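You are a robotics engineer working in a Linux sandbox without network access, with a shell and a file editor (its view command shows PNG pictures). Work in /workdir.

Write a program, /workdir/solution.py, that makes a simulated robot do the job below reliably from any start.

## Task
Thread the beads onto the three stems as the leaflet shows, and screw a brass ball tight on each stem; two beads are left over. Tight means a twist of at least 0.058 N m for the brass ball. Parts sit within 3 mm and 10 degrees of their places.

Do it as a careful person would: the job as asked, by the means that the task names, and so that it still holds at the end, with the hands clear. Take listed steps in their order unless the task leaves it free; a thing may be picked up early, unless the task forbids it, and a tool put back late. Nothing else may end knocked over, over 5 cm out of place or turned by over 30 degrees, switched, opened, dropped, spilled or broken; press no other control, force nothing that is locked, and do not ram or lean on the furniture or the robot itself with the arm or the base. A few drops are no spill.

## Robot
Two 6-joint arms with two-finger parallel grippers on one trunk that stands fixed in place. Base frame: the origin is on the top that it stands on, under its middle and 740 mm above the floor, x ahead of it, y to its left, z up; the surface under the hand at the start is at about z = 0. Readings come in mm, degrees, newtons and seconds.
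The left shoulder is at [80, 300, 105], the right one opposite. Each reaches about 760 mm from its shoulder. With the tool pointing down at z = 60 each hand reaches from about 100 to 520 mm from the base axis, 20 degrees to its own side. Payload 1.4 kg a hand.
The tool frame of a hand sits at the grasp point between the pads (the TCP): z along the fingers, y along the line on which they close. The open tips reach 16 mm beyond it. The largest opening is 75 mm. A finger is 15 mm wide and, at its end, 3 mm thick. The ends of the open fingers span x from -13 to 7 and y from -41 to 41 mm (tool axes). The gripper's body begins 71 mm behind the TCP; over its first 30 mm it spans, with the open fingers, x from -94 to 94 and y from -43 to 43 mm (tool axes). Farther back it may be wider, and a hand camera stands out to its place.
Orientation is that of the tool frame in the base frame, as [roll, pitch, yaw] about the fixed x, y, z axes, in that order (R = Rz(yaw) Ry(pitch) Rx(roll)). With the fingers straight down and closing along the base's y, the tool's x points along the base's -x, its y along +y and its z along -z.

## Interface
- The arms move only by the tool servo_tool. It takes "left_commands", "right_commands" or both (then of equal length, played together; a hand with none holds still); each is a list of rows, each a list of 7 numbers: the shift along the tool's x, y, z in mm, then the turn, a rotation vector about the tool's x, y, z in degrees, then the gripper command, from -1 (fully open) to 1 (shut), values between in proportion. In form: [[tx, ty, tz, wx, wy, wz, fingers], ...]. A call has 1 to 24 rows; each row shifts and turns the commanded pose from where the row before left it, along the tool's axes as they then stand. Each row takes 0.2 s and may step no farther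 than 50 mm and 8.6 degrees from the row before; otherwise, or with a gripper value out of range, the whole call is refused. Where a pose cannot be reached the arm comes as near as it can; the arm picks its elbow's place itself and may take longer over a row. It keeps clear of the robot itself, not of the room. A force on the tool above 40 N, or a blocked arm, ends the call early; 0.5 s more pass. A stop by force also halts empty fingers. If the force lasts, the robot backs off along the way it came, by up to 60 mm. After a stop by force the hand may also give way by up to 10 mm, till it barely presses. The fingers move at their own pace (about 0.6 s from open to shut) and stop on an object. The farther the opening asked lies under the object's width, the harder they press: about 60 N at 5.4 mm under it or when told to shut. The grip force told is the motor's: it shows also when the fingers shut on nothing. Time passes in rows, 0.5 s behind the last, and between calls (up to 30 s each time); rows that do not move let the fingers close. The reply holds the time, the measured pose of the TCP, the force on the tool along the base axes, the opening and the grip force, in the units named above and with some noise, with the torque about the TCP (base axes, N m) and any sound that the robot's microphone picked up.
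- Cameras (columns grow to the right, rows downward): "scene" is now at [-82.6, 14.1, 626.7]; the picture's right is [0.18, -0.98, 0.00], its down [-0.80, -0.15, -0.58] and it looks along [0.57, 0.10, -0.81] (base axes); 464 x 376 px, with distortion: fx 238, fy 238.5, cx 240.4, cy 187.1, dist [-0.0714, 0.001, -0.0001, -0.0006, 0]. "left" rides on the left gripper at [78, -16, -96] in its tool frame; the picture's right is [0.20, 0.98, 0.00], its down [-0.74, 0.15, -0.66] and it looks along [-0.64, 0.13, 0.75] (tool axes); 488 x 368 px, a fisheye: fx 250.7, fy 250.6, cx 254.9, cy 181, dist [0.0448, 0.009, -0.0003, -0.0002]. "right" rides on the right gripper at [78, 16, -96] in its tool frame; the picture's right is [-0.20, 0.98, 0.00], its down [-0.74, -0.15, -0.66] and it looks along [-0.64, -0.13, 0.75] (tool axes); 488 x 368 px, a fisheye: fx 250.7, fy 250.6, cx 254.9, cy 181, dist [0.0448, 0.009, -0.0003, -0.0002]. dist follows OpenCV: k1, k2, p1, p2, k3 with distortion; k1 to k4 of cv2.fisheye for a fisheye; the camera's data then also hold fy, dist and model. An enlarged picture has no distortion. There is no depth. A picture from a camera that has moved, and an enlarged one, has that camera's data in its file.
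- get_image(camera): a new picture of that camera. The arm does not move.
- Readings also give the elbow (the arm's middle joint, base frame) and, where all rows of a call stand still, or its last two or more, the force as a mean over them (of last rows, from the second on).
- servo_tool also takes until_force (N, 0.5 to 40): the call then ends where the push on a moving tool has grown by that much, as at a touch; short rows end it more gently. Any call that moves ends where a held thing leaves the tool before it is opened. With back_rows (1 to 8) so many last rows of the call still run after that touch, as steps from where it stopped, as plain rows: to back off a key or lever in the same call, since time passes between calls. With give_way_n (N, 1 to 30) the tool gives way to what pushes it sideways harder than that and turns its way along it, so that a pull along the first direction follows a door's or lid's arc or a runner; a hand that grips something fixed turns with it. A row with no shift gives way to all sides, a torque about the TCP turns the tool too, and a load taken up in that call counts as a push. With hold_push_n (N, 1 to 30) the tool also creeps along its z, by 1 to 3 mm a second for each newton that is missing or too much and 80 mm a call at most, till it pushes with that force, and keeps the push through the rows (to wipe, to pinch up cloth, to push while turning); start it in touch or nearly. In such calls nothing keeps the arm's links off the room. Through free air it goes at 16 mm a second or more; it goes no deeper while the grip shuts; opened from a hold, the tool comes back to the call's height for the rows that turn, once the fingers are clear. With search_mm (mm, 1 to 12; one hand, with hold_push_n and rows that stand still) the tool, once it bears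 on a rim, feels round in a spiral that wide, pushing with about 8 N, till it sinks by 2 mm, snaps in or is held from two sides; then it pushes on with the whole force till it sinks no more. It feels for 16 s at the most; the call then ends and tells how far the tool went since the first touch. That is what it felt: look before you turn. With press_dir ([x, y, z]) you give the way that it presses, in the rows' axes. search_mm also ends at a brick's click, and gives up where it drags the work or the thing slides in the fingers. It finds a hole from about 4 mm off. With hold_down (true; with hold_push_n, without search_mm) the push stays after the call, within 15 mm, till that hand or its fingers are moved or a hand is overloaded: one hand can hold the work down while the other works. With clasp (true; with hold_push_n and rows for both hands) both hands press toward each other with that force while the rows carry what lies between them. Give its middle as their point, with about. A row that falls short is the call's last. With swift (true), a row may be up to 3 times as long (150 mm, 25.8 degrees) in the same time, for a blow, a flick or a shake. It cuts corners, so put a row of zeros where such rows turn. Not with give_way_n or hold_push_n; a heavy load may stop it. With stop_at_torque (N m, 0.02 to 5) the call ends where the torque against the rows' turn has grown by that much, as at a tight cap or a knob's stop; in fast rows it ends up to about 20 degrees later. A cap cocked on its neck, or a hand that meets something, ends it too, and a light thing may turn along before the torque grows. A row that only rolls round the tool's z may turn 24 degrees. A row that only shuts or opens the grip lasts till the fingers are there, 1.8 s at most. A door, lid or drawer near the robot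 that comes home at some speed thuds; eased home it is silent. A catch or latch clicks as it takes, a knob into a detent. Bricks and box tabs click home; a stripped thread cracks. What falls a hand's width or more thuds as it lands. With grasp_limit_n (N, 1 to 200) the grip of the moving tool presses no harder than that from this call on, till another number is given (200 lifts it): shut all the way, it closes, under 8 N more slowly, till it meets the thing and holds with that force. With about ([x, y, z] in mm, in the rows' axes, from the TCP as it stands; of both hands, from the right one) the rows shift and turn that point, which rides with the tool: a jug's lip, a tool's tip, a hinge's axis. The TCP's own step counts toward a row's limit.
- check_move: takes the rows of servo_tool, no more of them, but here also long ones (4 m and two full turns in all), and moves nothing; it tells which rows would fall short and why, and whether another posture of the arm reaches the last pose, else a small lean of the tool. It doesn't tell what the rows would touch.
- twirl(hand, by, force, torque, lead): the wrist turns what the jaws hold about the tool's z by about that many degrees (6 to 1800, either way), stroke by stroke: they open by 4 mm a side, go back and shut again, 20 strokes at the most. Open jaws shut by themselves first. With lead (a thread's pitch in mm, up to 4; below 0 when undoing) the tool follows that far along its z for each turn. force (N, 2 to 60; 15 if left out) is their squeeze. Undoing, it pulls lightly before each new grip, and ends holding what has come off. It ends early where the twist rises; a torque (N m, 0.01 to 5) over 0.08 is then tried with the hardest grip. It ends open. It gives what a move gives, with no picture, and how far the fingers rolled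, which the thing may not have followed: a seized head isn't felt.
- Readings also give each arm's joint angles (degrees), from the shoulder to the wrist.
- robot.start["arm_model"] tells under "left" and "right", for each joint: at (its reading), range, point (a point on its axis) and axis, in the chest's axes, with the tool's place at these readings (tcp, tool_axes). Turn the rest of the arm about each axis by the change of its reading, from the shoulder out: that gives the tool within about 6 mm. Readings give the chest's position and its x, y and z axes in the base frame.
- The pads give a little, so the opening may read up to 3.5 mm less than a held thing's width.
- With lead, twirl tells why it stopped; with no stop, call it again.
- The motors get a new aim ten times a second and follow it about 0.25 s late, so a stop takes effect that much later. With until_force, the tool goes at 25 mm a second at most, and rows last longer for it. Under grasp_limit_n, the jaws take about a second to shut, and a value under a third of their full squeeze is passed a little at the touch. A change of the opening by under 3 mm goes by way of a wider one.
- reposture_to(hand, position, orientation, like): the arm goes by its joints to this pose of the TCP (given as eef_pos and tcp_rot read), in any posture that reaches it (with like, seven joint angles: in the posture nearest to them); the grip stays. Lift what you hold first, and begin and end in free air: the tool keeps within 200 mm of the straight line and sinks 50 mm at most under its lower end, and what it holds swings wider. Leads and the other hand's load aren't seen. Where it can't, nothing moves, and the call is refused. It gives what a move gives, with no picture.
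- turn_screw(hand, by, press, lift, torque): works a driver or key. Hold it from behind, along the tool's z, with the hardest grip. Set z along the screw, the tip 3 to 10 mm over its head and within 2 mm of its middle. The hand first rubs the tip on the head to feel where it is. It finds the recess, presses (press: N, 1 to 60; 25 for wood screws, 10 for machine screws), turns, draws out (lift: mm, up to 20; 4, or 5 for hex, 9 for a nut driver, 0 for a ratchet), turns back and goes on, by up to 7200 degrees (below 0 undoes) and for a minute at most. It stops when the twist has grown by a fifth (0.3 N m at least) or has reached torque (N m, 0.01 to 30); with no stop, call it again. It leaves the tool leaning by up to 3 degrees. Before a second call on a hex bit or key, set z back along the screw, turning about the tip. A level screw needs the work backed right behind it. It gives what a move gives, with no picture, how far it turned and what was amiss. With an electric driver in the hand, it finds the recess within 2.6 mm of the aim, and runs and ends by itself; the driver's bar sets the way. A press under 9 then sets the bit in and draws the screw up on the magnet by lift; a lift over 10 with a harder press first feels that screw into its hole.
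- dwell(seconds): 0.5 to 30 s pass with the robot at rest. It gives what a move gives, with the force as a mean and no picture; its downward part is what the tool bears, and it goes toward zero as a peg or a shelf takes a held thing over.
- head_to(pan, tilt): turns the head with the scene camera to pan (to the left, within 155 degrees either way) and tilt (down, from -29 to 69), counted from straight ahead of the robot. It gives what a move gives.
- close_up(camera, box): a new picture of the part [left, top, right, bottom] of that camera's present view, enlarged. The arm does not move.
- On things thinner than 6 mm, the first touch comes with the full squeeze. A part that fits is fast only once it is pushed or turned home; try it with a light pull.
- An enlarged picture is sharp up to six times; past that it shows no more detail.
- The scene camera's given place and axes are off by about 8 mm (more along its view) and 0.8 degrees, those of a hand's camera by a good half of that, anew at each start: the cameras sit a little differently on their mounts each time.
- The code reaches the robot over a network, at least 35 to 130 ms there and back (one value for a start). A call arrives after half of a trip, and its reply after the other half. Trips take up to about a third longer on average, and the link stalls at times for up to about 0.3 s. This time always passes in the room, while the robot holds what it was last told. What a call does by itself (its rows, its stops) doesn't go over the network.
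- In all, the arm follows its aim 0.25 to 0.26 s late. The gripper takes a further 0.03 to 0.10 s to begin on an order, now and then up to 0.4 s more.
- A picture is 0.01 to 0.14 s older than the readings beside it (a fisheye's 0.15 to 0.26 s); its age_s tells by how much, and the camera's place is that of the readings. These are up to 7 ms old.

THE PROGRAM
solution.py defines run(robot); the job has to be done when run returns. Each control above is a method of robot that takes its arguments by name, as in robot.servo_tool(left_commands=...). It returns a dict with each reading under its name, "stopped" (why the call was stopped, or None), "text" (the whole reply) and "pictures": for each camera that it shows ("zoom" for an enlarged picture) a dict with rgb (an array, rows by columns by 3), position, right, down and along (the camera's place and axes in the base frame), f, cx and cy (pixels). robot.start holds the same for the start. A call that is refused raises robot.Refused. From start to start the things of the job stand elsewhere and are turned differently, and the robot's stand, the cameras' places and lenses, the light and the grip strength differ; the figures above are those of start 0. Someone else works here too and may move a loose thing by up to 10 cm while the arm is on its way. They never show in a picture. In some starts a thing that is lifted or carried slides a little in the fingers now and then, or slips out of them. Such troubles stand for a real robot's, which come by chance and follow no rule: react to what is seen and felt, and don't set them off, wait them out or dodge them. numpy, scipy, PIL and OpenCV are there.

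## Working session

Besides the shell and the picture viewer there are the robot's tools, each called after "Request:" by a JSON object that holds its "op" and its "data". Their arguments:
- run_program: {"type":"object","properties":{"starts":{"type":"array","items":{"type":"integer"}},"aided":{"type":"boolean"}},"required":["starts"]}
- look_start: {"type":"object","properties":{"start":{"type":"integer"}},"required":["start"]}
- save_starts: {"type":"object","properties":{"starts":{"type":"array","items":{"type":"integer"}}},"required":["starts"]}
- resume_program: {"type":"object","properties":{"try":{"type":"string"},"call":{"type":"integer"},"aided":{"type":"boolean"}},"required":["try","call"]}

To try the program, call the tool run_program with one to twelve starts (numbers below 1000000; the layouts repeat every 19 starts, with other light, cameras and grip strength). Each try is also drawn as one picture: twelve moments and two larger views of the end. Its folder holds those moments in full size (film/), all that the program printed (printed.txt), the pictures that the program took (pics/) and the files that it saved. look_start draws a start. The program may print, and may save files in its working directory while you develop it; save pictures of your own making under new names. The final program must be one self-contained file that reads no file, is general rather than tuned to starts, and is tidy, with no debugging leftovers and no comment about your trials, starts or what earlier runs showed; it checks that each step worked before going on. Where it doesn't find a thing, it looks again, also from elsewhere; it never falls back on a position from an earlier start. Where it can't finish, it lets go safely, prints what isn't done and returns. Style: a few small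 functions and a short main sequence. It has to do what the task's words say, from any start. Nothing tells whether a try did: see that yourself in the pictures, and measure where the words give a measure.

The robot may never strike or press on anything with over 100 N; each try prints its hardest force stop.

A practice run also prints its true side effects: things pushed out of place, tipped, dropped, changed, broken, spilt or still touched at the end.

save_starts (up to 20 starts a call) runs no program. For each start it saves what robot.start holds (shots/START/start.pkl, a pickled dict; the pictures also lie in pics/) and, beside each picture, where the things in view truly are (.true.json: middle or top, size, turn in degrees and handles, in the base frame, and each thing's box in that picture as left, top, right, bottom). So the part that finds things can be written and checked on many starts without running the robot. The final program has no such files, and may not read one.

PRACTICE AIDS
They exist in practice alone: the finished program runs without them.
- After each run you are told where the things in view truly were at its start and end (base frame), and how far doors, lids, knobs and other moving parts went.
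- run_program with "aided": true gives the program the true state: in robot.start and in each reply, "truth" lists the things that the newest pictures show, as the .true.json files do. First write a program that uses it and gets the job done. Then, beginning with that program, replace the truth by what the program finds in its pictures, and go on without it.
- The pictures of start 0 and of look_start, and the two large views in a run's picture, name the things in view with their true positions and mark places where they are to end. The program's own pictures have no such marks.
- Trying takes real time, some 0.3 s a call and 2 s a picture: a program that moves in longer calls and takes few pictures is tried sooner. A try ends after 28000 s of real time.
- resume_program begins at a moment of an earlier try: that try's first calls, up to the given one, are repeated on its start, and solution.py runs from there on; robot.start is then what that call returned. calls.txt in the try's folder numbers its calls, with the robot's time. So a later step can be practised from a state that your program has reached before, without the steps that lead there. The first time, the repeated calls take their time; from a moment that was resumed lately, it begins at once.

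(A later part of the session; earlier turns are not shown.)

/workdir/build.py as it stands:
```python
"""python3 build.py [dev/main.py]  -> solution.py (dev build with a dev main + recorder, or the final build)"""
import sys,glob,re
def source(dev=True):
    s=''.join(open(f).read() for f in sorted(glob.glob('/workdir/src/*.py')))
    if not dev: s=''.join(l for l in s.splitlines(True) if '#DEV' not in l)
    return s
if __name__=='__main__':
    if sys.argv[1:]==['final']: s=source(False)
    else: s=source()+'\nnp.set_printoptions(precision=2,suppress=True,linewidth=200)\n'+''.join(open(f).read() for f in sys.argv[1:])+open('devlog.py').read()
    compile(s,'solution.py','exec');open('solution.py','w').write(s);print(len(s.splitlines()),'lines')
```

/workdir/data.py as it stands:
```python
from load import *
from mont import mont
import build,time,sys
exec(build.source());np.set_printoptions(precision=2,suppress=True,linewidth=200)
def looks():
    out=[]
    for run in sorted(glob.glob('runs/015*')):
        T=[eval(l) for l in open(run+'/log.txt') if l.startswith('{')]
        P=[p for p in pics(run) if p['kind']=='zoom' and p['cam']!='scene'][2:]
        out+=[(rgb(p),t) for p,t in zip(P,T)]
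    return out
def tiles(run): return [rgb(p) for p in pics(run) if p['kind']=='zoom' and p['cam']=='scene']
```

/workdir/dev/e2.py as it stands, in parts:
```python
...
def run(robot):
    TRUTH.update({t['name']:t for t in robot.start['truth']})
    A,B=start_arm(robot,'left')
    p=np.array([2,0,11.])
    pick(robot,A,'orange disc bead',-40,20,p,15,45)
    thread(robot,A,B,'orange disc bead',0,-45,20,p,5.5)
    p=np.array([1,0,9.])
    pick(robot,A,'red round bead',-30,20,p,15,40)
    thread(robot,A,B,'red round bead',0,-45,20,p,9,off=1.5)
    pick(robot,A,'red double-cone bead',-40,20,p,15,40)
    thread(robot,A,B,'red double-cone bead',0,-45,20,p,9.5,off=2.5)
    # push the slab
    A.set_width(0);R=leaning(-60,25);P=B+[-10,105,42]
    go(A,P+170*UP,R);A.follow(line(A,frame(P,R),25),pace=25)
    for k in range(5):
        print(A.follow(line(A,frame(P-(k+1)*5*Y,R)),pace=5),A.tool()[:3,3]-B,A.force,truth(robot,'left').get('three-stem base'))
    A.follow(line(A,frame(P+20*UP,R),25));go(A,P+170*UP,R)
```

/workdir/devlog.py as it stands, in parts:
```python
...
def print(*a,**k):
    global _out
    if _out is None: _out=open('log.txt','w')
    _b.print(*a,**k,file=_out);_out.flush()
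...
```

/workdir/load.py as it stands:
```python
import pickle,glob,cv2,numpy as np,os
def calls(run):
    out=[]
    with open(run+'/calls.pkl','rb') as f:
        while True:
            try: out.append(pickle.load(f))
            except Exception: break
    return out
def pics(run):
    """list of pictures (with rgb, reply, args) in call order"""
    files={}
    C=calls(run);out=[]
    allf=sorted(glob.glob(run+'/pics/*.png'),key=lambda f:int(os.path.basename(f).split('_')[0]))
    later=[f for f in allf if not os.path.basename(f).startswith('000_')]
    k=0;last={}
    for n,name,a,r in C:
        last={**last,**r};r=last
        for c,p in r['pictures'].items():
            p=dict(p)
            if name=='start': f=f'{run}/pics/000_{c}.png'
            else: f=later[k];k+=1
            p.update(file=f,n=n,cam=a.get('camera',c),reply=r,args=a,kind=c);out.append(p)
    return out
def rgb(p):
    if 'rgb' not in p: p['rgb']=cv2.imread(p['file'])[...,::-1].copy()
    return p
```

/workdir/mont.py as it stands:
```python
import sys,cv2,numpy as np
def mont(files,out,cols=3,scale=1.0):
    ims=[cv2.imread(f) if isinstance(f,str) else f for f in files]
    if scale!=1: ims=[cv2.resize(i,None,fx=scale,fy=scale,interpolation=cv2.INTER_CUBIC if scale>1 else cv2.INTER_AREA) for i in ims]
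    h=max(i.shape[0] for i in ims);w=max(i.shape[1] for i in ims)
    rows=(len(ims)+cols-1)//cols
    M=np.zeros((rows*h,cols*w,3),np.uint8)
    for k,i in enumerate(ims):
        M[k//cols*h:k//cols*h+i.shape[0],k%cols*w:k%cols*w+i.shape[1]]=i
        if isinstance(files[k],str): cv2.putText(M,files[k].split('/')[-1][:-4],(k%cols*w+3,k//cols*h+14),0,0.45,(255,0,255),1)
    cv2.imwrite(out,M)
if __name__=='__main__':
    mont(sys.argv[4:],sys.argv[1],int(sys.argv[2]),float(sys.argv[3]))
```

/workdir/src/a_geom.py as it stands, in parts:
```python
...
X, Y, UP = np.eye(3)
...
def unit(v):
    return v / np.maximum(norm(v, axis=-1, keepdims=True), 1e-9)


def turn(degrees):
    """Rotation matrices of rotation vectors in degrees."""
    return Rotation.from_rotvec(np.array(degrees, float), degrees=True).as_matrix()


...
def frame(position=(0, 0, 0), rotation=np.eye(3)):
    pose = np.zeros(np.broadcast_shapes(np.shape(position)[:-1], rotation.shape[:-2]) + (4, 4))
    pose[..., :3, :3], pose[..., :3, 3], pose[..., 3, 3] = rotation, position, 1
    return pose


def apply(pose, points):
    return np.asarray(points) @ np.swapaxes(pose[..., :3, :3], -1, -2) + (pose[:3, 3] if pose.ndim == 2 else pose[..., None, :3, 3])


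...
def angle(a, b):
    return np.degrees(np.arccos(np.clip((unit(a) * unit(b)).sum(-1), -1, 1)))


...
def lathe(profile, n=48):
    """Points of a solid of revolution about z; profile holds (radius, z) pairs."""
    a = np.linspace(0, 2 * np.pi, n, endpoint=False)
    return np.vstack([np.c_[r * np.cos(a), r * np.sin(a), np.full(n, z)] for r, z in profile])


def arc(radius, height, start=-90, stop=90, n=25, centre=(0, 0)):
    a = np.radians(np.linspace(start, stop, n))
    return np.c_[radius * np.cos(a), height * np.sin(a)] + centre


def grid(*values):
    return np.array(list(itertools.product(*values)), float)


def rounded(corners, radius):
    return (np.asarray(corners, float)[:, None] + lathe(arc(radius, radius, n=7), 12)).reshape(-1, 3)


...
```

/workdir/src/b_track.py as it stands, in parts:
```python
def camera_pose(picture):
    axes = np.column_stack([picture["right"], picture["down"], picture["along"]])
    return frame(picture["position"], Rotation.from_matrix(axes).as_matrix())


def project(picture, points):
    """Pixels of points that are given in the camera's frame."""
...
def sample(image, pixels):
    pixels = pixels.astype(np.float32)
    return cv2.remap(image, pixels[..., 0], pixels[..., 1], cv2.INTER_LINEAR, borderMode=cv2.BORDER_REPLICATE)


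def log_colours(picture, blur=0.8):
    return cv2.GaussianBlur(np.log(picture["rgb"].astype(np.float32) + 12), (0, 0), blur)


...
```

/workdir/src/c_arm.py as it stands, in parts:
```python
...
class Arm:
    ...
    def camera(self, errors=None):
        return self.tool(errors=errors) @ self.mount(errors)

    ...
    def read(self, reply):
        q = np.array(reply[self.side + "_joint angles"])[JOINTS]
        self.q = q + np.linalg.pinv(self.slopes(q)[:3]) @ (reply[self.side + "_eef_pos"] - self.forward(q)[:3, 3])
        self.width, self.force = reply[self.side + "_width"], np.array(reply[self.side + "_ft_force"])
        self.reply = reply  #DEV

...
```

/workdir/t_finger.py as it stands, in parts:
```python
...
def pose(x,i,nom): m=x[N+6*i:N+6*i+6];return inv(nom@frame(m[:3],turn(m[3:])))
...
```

View /workdir/v/a.png

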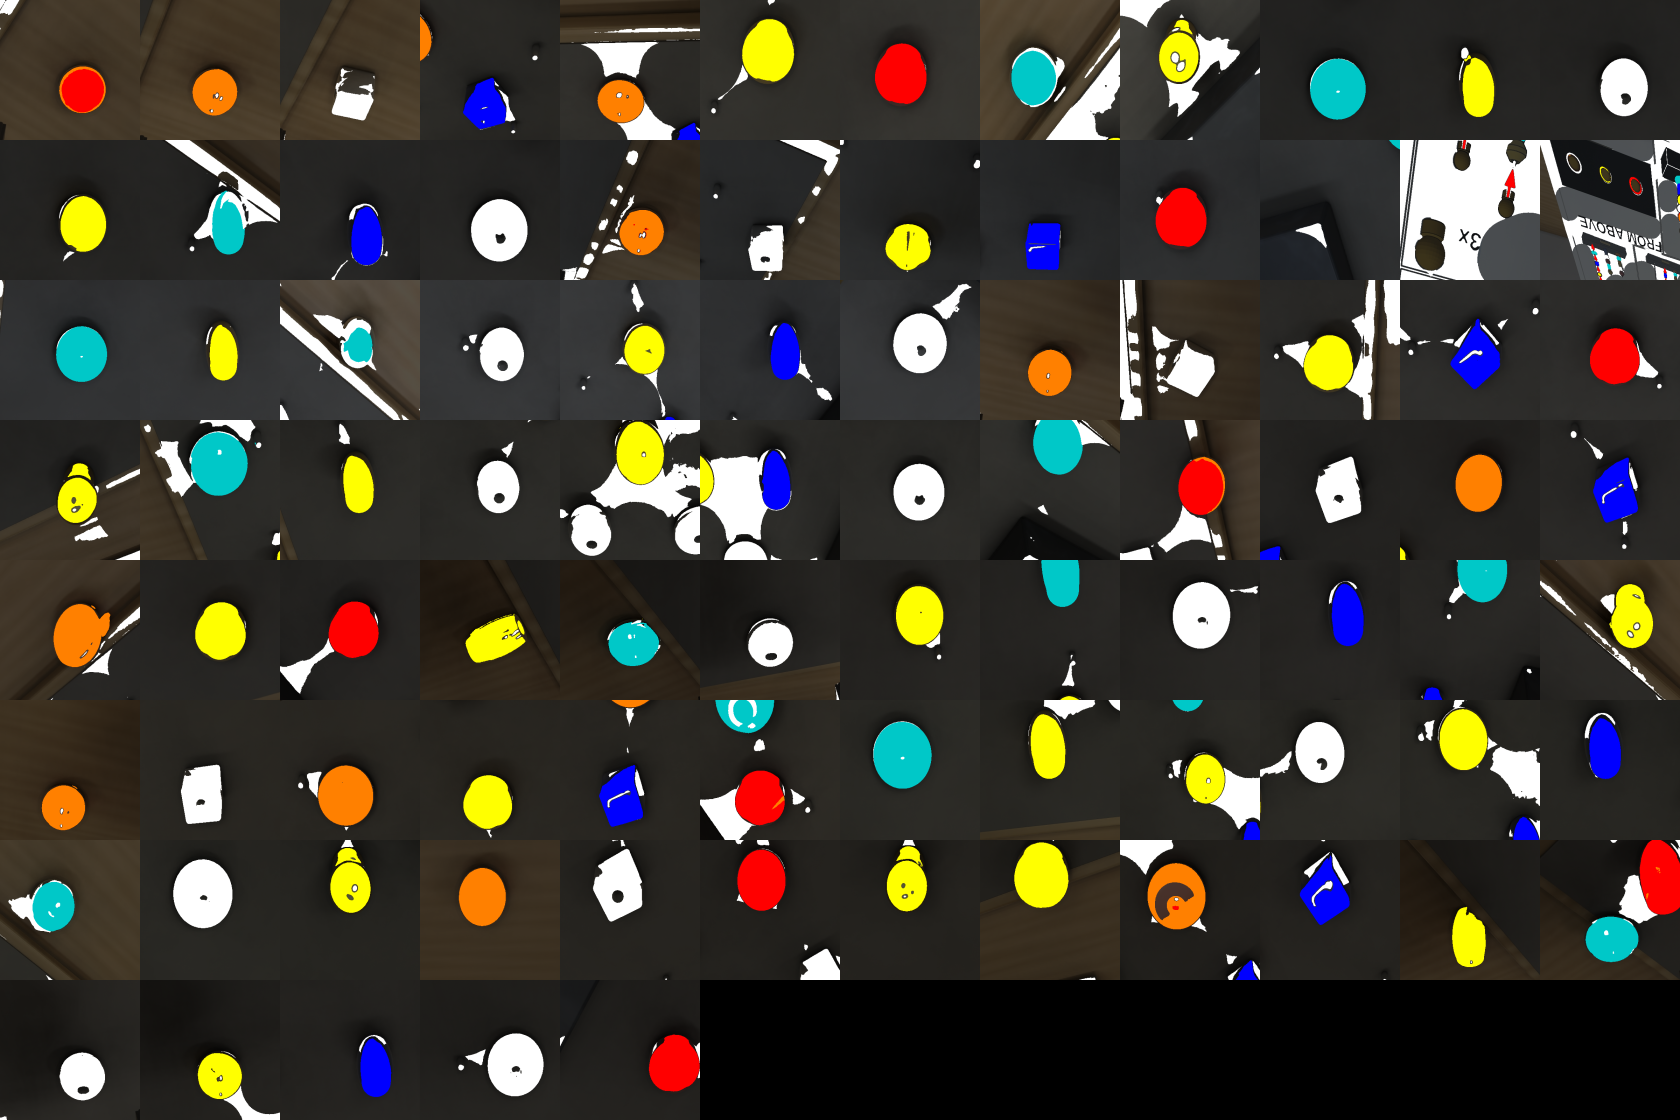

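View /workdir/v/b.png

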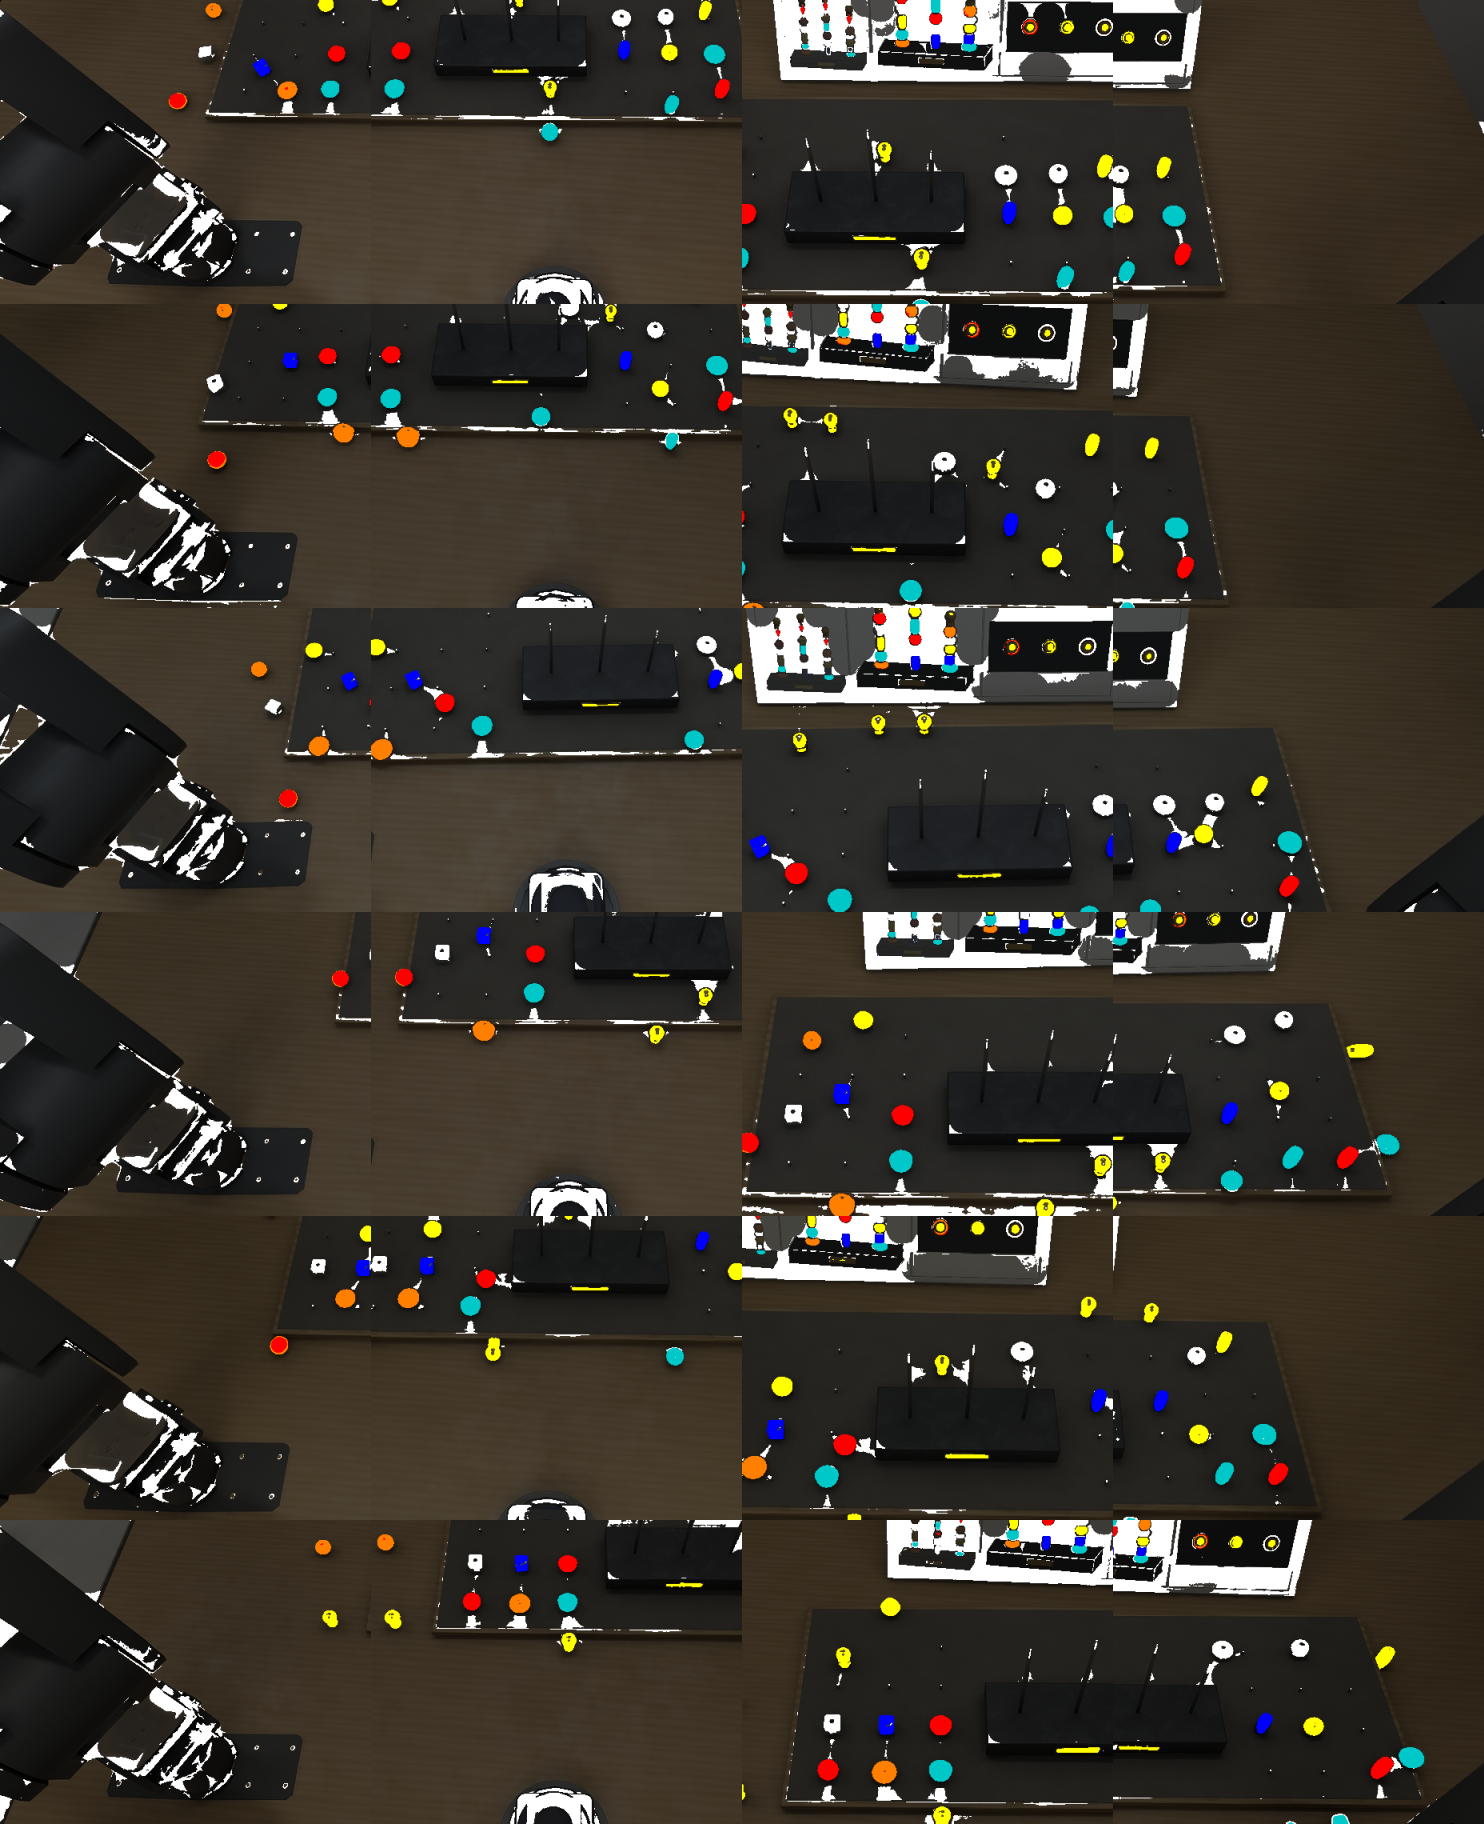

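```bash
cd /workdir; cat > src/e_things.py <<'E'


# ---------------------------------------------------------------- beads and balls

def bulge(radius, height, face, n=11):
    """Profile of a bead whose side is an ellipse's arc that ends in two flat faces of radius face."""
    reach = np.degrees(np.arccos(face / radius))
    return arc(radius, height / 2 / np.sin(np.radians(reach)), -reach, reach, n)


SOLIDS = {  # convex solids about the point to grip, z along the hole
    "disc": [lathe(bulge(12.5, 11, 8.7))],
    "round": [lathe(bulge(10.5, 18, 5.4, 15))],
    "barrel": [lathe(bulge(8, 25, 5.6, 7))],
    "double-cone": [lathe([(4.6, -9.5), (11, -1.6), (11, 1.6), (4.6, 9.5)])],
    "cube": [rounded(grid(*[(-7, 7)] * 3), 1)],
    "ball": [lathe(arc(9, 9, n=19)), lathe([(6.5, -17), (6.5, -10)])],
}
POINTS = {shape: np.vstack(solids) for shape, solids in SOLIDS.items()}
BOTTOM, TOP = ({shape: side * (side * points[:, 2]).max() for shape, points in POINTS.items()} for side in (-1, 1))
BORE, COUNTERSINK = 2.7, 3.8
SHAPES_OF = {"red": ("round", "barrel", "double-cone"), "orange": ("disc", "round"), "blue": ("barrel", "cube"),
             "yellow": ("round", "barrel", "double-cone", "ball"), "teal": ("disc", "round", "barrel", "double-cone"),
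             "white": ("disc", "round", "cube")}


class Thing:
    def __init__(self, colour, shape, pose, misfit):
        self.colour, self.shape, self.pose, self.misfit = colour, shape, pose, misfit

    @property
    def centre(self):
        return self.pose[:3, 3]


def resting_turns(shape):
    """Orientations in which a thing may lie, the upright ones first."""
    if shape == "cube":
        return np.array([turn(yaw * UP) @ turn(90 * side) for side in (0 * X, X, Y) for yaw in range(0, 90, 6)])
    tilts = (83,) if shape == "ball" else range(15, 91, 15)
    return np.array([np.eye(3)] + [turn(yaw * UP) @ turn(tilt * Y) for tilt in tilts for yaw in np.arange(0, 360, 12 / np.sin(np.radians(tilt)))])


RESTING = {shape: resting_turns(shape) for shape in SOLIDS}


def colour_masks(picture, scale):
    """For each colour, the pixels that show it; scale is in pixels a mm."""
    red, green, blue = np.moveaxis(log_colours(picture, max(0.7, 0.2 * scale)), -1, 0)
    u, v = red - green, blue - green
    around = cv2.medianBlur(np.ascontiguousarray(picture["rgb"][..., 2]), min(int(55 * scale), 254) | 1)
    warm = u > 0.42 - 0.1 * np.minimum(v + 0.5, 0)
    return {"blue": v > 0.28, "teal": (u < -0.2) & (v <= 0.28), "red": warm & (v > -0.45 * u), "orange": warm & (v <= -0.45 * u),
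            "yellow": ~warm & (v < -0.6), "white": (blue > np.log(around + 12.0) + 0.2) & (np.hypot(u, v + 0.05) < 0.27)}


def patches(mask, scale, hidden):
    """Middles and boundary pixels of the bead-sized patches in a mask."""
    mask = cv2.morphologyEx(np.uint8(mask), cv2.MORPH_CLOSE, np.ones((int(1.5 * scale) | 1,) * 2))
    cv2.drawContours(mask, cv2.findContours(mask, cv2.RETR_EXTERNAL, cv2.CHAIN_APPROX_NONE)[0], -1, 1, -1)
    depth = cv2.distanceTransform(np.pad(mask, 1), cv2.DIST_L2, 5)[1:-1, 1:-1]
    outlines = cv2.findContours(mask, cv2.RETR_EXTERNAL, cv2.CHAIN_APPROX_NONE)[0]
    blind = cv2.dilate(np.pad(hidden[1:-1, 1:-1], 1, constant_values=1), np.ones((5, 5)))
    while depth.max() > 4 * scale:
        middle = np.array(np.unravel_index(depth.argmax(), depth.shape)[::-1], float)
        cv2.circle(depth, middle.astype(int), int(depth.max() + 9 * scale), 0, -1)
        edge = max(outlines, key=lambda c: cv2.pointPolygonTest(c, middle, False))[:, 0]
        edge = edge[(norm(edge - middle, axis=1) < 23 * scale) & (blind[edge[:, 1], edge[:, 0]] == 0)]
        if len(edge) > 22 * scale:
            edge = edge[np.linspace(0, len(edge) - 1, 48).astype(int)]
            yield middle, edge + 0.5 * unit(edge - middle)


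def ray(picture, pixels):
    """Directions, in the camera's frame and of unit depth, of an enlarged picture's pixels."""
    pixels = np.asarray(pixels, float)
    return np.concatenate([(pixels - [picture["cx"], picture["cy"]]) / picture["f"], np.ones_like(pixels[..., :1])], -1)


def on_plane(picture, camera, pixels, height):
    ways = ray(picture, pixels) @ camera[:3, :3].T
    return camera[:3, 3] + ways * (height - camera[2, 3]) / ways[..., 2:]


def match_outline(picture, edge, shape, turns, centre, range_sigma):
    """Lay a shape over boundary pixels in each orientation (camera frame); returns poses and misfits in mm."""
    scale = picture["f"] / centre[2]
    normals = arc(1, 1, 0, 352.5, 48)
    offsets = (edge - project(picture, centre)) / scale
    reaches = np.stack([((project(picture, apply(frame(centre, turns), s[::3])) - project(picture, centre)) @ normals.T).max(1) / scale
                        for s in SOLIDS[shape]], 1).reshape(len(turns), -1)
    normals = np.tile(normals, (len(SOLIDS[shape]), 1))
    fit, prior = np.zeros((len(turns), 3)), np.diag([1e-3, 1e-3, 8 * (centre[2] / range_sigma / 25) ** 2])
    rows = np.arange(len(turns))[:, None]
    for softness in (4, 2, 1, 0.7, 0.7):
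        gaps = ((offsets - fit[:, None, :2]) @ normals.T - reaches[:, None] * (1 + fit[:, 2:, None])).reshape(len(turns), len(edge), -1, 48)
        solid = gaps.max(-1).argmin(-1)
        side = np.take_along_axis(gaps.argmax(-1), solid[..., None], -1)[..., 0] + 48 * solid
        gaps = gaps.max(-1).min(-1)
        slopes = np.concatenate([normals[side], reaches[rows, side][..., None]], -1)
        weighted = np.swapaxes(slopes / (1 + (gaps[..., None] / softness) ** 2), 1, 2)
        fit = fit + np.linalg.solve(weighted @ slopes + prior, weighted @ gaps[..., None] - prior @ fit[..., None])[..., 0]
    misfits = 0.7 * np.sqrt(np.log1p((gaps / 0.7) ** 2).mean(1) + prior[2, 2] * fit[:, 2] ** 2 / 24)
    return frame((centre + fit * [1, 1, 0]) / (1 + fit[:, 2:]), turns), misfits


def facing(poses):
    """The same poses of beads (camera frame), with z out of the face that is turned to the camera."""
    away = (poses[..., :3, 2] * poses[..., :3, 3]).sum(-1) > 0
    return np.where(away[..., None, None], poses @ frame(rotation=turn(180 * X)), poses)


def hole_darkness(picture, shape, poses):
    """How much darker than the face around it the place is where each pose has the bead's hole."""
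    poses, brightness = facing(poses), log_colours(picture).max(-1)
    hole, face = (np.median(sample(brightness, project(picture, apply(poses, lathe([(r, TOP[shape] - z) for r in radii], 12)))), 1)
                  for radii, z in (((1, 1.8), 0.8), ((4.3, 5), 0)))
    return (face - hole) * np.clip(-3 * (poses[:, :3, 2] * unit(poses[:, :3, 3])).sum(-1), 0, 1)


def recognise(picture, camera, colour, edge, centre, turns, range_sigma):
    """What a patch may be, likeliest first; turns holds the orientations to try for each shape."""
    things = []
    for shape in turns:
        poses, misfits = match_outline(picture, edge, shape, camera[:3, :3].T @ turns[shape], apply(inv(camera), centre), range_sigma)
        if shape != "ball":
            misfits = misfits + 0.1 - 0.25 * np.tanh(hole_darkness(picture, shape, poses) / 0.3)
        misfits = misfits + 0.05 * (angle(turns[shape][:, :, 2], turns[shape][0, :, 2]) > 1)
        things.append(Thing(colour, shape, camera @ poses[misfits.argmin()], misfits.min()))
    return sorted(things, key=lambda thing: thing.misfit)
E
cat > t_rec.py <<'E'
exec(open('data.py').read())
def draw(im,p,C,th,col=(0,255,0)):
    T=inv(C)@th.pose
    for s in SOLIDS[th.shape]+([lathe([(BORE,TOP[th.shape])])] if th.shape!='ball' else []):
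        cv2.polylines(im,[np.int32(cv2.convexHull(np.float32(project(p,apply(facing(T) if th.shape!='ball' else T,s))))*16)],True,col,1,cv2.LINE_AA,4)
def first(p,t):
    C=camera_pose(p);c=np.array(t['centre']);cc=apply(inv(C),c);scale=p['f']/cc[2]
    colour=t['name'].split()[0].replace('brass','yellow')
    P=list(patches(colour_masks(p,scale)[colour],scale,np.zeros(p['rgb'].shape[:2],np.uint8)))
    if not P: return
    m,e=min(P,key=lambda x:norm(x[0]-project(p,cc)))
    return C,e,recognise(p,C,colour,e,on_plane(p,C,m,c[2]),{s:RESTING[s] for s in SHAPES_OF[colour]},10)
if __name__=='__main__':
  V=[];t0=time.time();OUT=[]
  for i,(p,t) in enumerate(looks()):
    r=first(p,t);im=p['rgb'][...,::-1].copy()
    if r is None: print(i,'none',t['name']);continue
    C,e,R=r;th=R[0];tilt=angle(th.pose[:3,2],UP);tt=min(t['tilt'],180-t['tilt'])
    if th.shape not in t['name'] or abs(min(tilt,180-tilt)-tt)>8 or th.misfit>0.35 or R[1].misfit-th.misfit<0.12 or tt: print(i,t['name'],t['tilt'],[(x.shape,round(x.misfit,2),round(angle(x.pose[:3,2],UP))) for x in R])
    draw(im,p,C,th)
    for u in e: cv2.circle(im,u.astype(int),1,(255,0,255),-1)
    u=np.clip(e.mean(0).astype(int),100,388);im=im[u[1]-100:u[1]+100,u[0]-100:u[0]+100].copy();cv2.putText(im,str(i),(3,14),0,.5,(255,255,255),1);V.append(im);OUT.append((i,th.shape,inv(C)@th.pose))
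  print(time.time()-t0);mont(V,'v/a.png',11,0.8);pickle.dump(OUT,open('first.pkl','wb'))
E
python3 t_rec.py
```

```text
0 red round bead 0 [('round', np.float64(0.02), 0), ('double-cone', np.float64(0.05), 15), ('barrel', np.float64(0.31), 30)]
2 white cube bead 90 [('disc', np.float64(0.76), 60), ('cube', np.float64(0.85), 0), ('round', np.float64(0.88), 45)]
3 blue cube bead 0 [('cube', np.float64(0.46), 0), ('barrel', np.float64(0.68), 30)]
5 yellow double-cone bead 0 [('double-cone', np.float64(0.26), 0), ('round', np.float64(0.27), 0), ('ball', np.float64(0.44), 83), ('barrel', np.float64(0.48), 15)]
6 red double-cone bead 0 [('double-cone', np.float64(0.25), 0), ('round', np.float64(0.26), 0), ('barrel', np.float64(0.56), 15)]
7 teal round bead 0 [('round', np.float64(0.02), 0), ('disc', np.float64(0.06), 15), ('double-cone', np.float64(0.07), 15), ('barrel', np.float64(0.4), 15)]
8 brass ball 0 [('ball', np.float64(0.54), 0), ('double-cone', np.float64(0.74), 75), ('round', np.float64(0.79), 30), ('barrel', np.float64(0.83), 15)]
11 white round bead 0 [('disc', np.float64(0.13), 15), ('round', np.float64(0.17), 0), ('cube', np.float64(0.3), 0)]
12 yellow round bead 0 [('round', np.float64(0.05), 0), ('double-cone', np.float64(0.11), 15), ('ball', np.float64(0.25), 83), ('barrel', np.float64(0.41), 30)]
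17 white cube bead 0 [('disc', np.float64(0.55), 15), ('round', np.float64(0.59), 45), ('cube', np.float64(0.84), 0)]
18 yellow double-cone bead 0 [('round', np.float64(0.23), 0), ('double-cone', np.float64(0.27), 15), ('ball', np.float64(0.41), 83), ('barrel', np.float64(0.57), 45)]
20 red double-cone bead 0 [('double-cone', np.float64(0.27), 0), ('round', np.float64(0.29), 0), ('barrel', np.float64(0.52), 15)]
21 none orange disc bead
22 none brass ballTraceback (most recent call last):
  File "/workdir/t_rec.py", line 16, in <module>
    r=first(p,t);im=p['rgb'][...,::-1].copy()
  File "/workdir/t_rec.py", line 9, in first
    P=list(patches(colour_masks(p,scale)[colour],scale,np.zeros(p['rgb'].shape[:2],np.uint8)))
                   ~~~~~~~~~~~~^^^^^^^^^
  File "<string>", line 452, in colour_masks
cv2.error: OpenCV(4.12.0) /io/opencv/modules/imgproc/src/median_blur.dispatch.cpp:192: error: (-215:Assertion failed) (ksize % 2 == 1) && (_src0.dims() <= 2 ) in function 'medianBlur'
```

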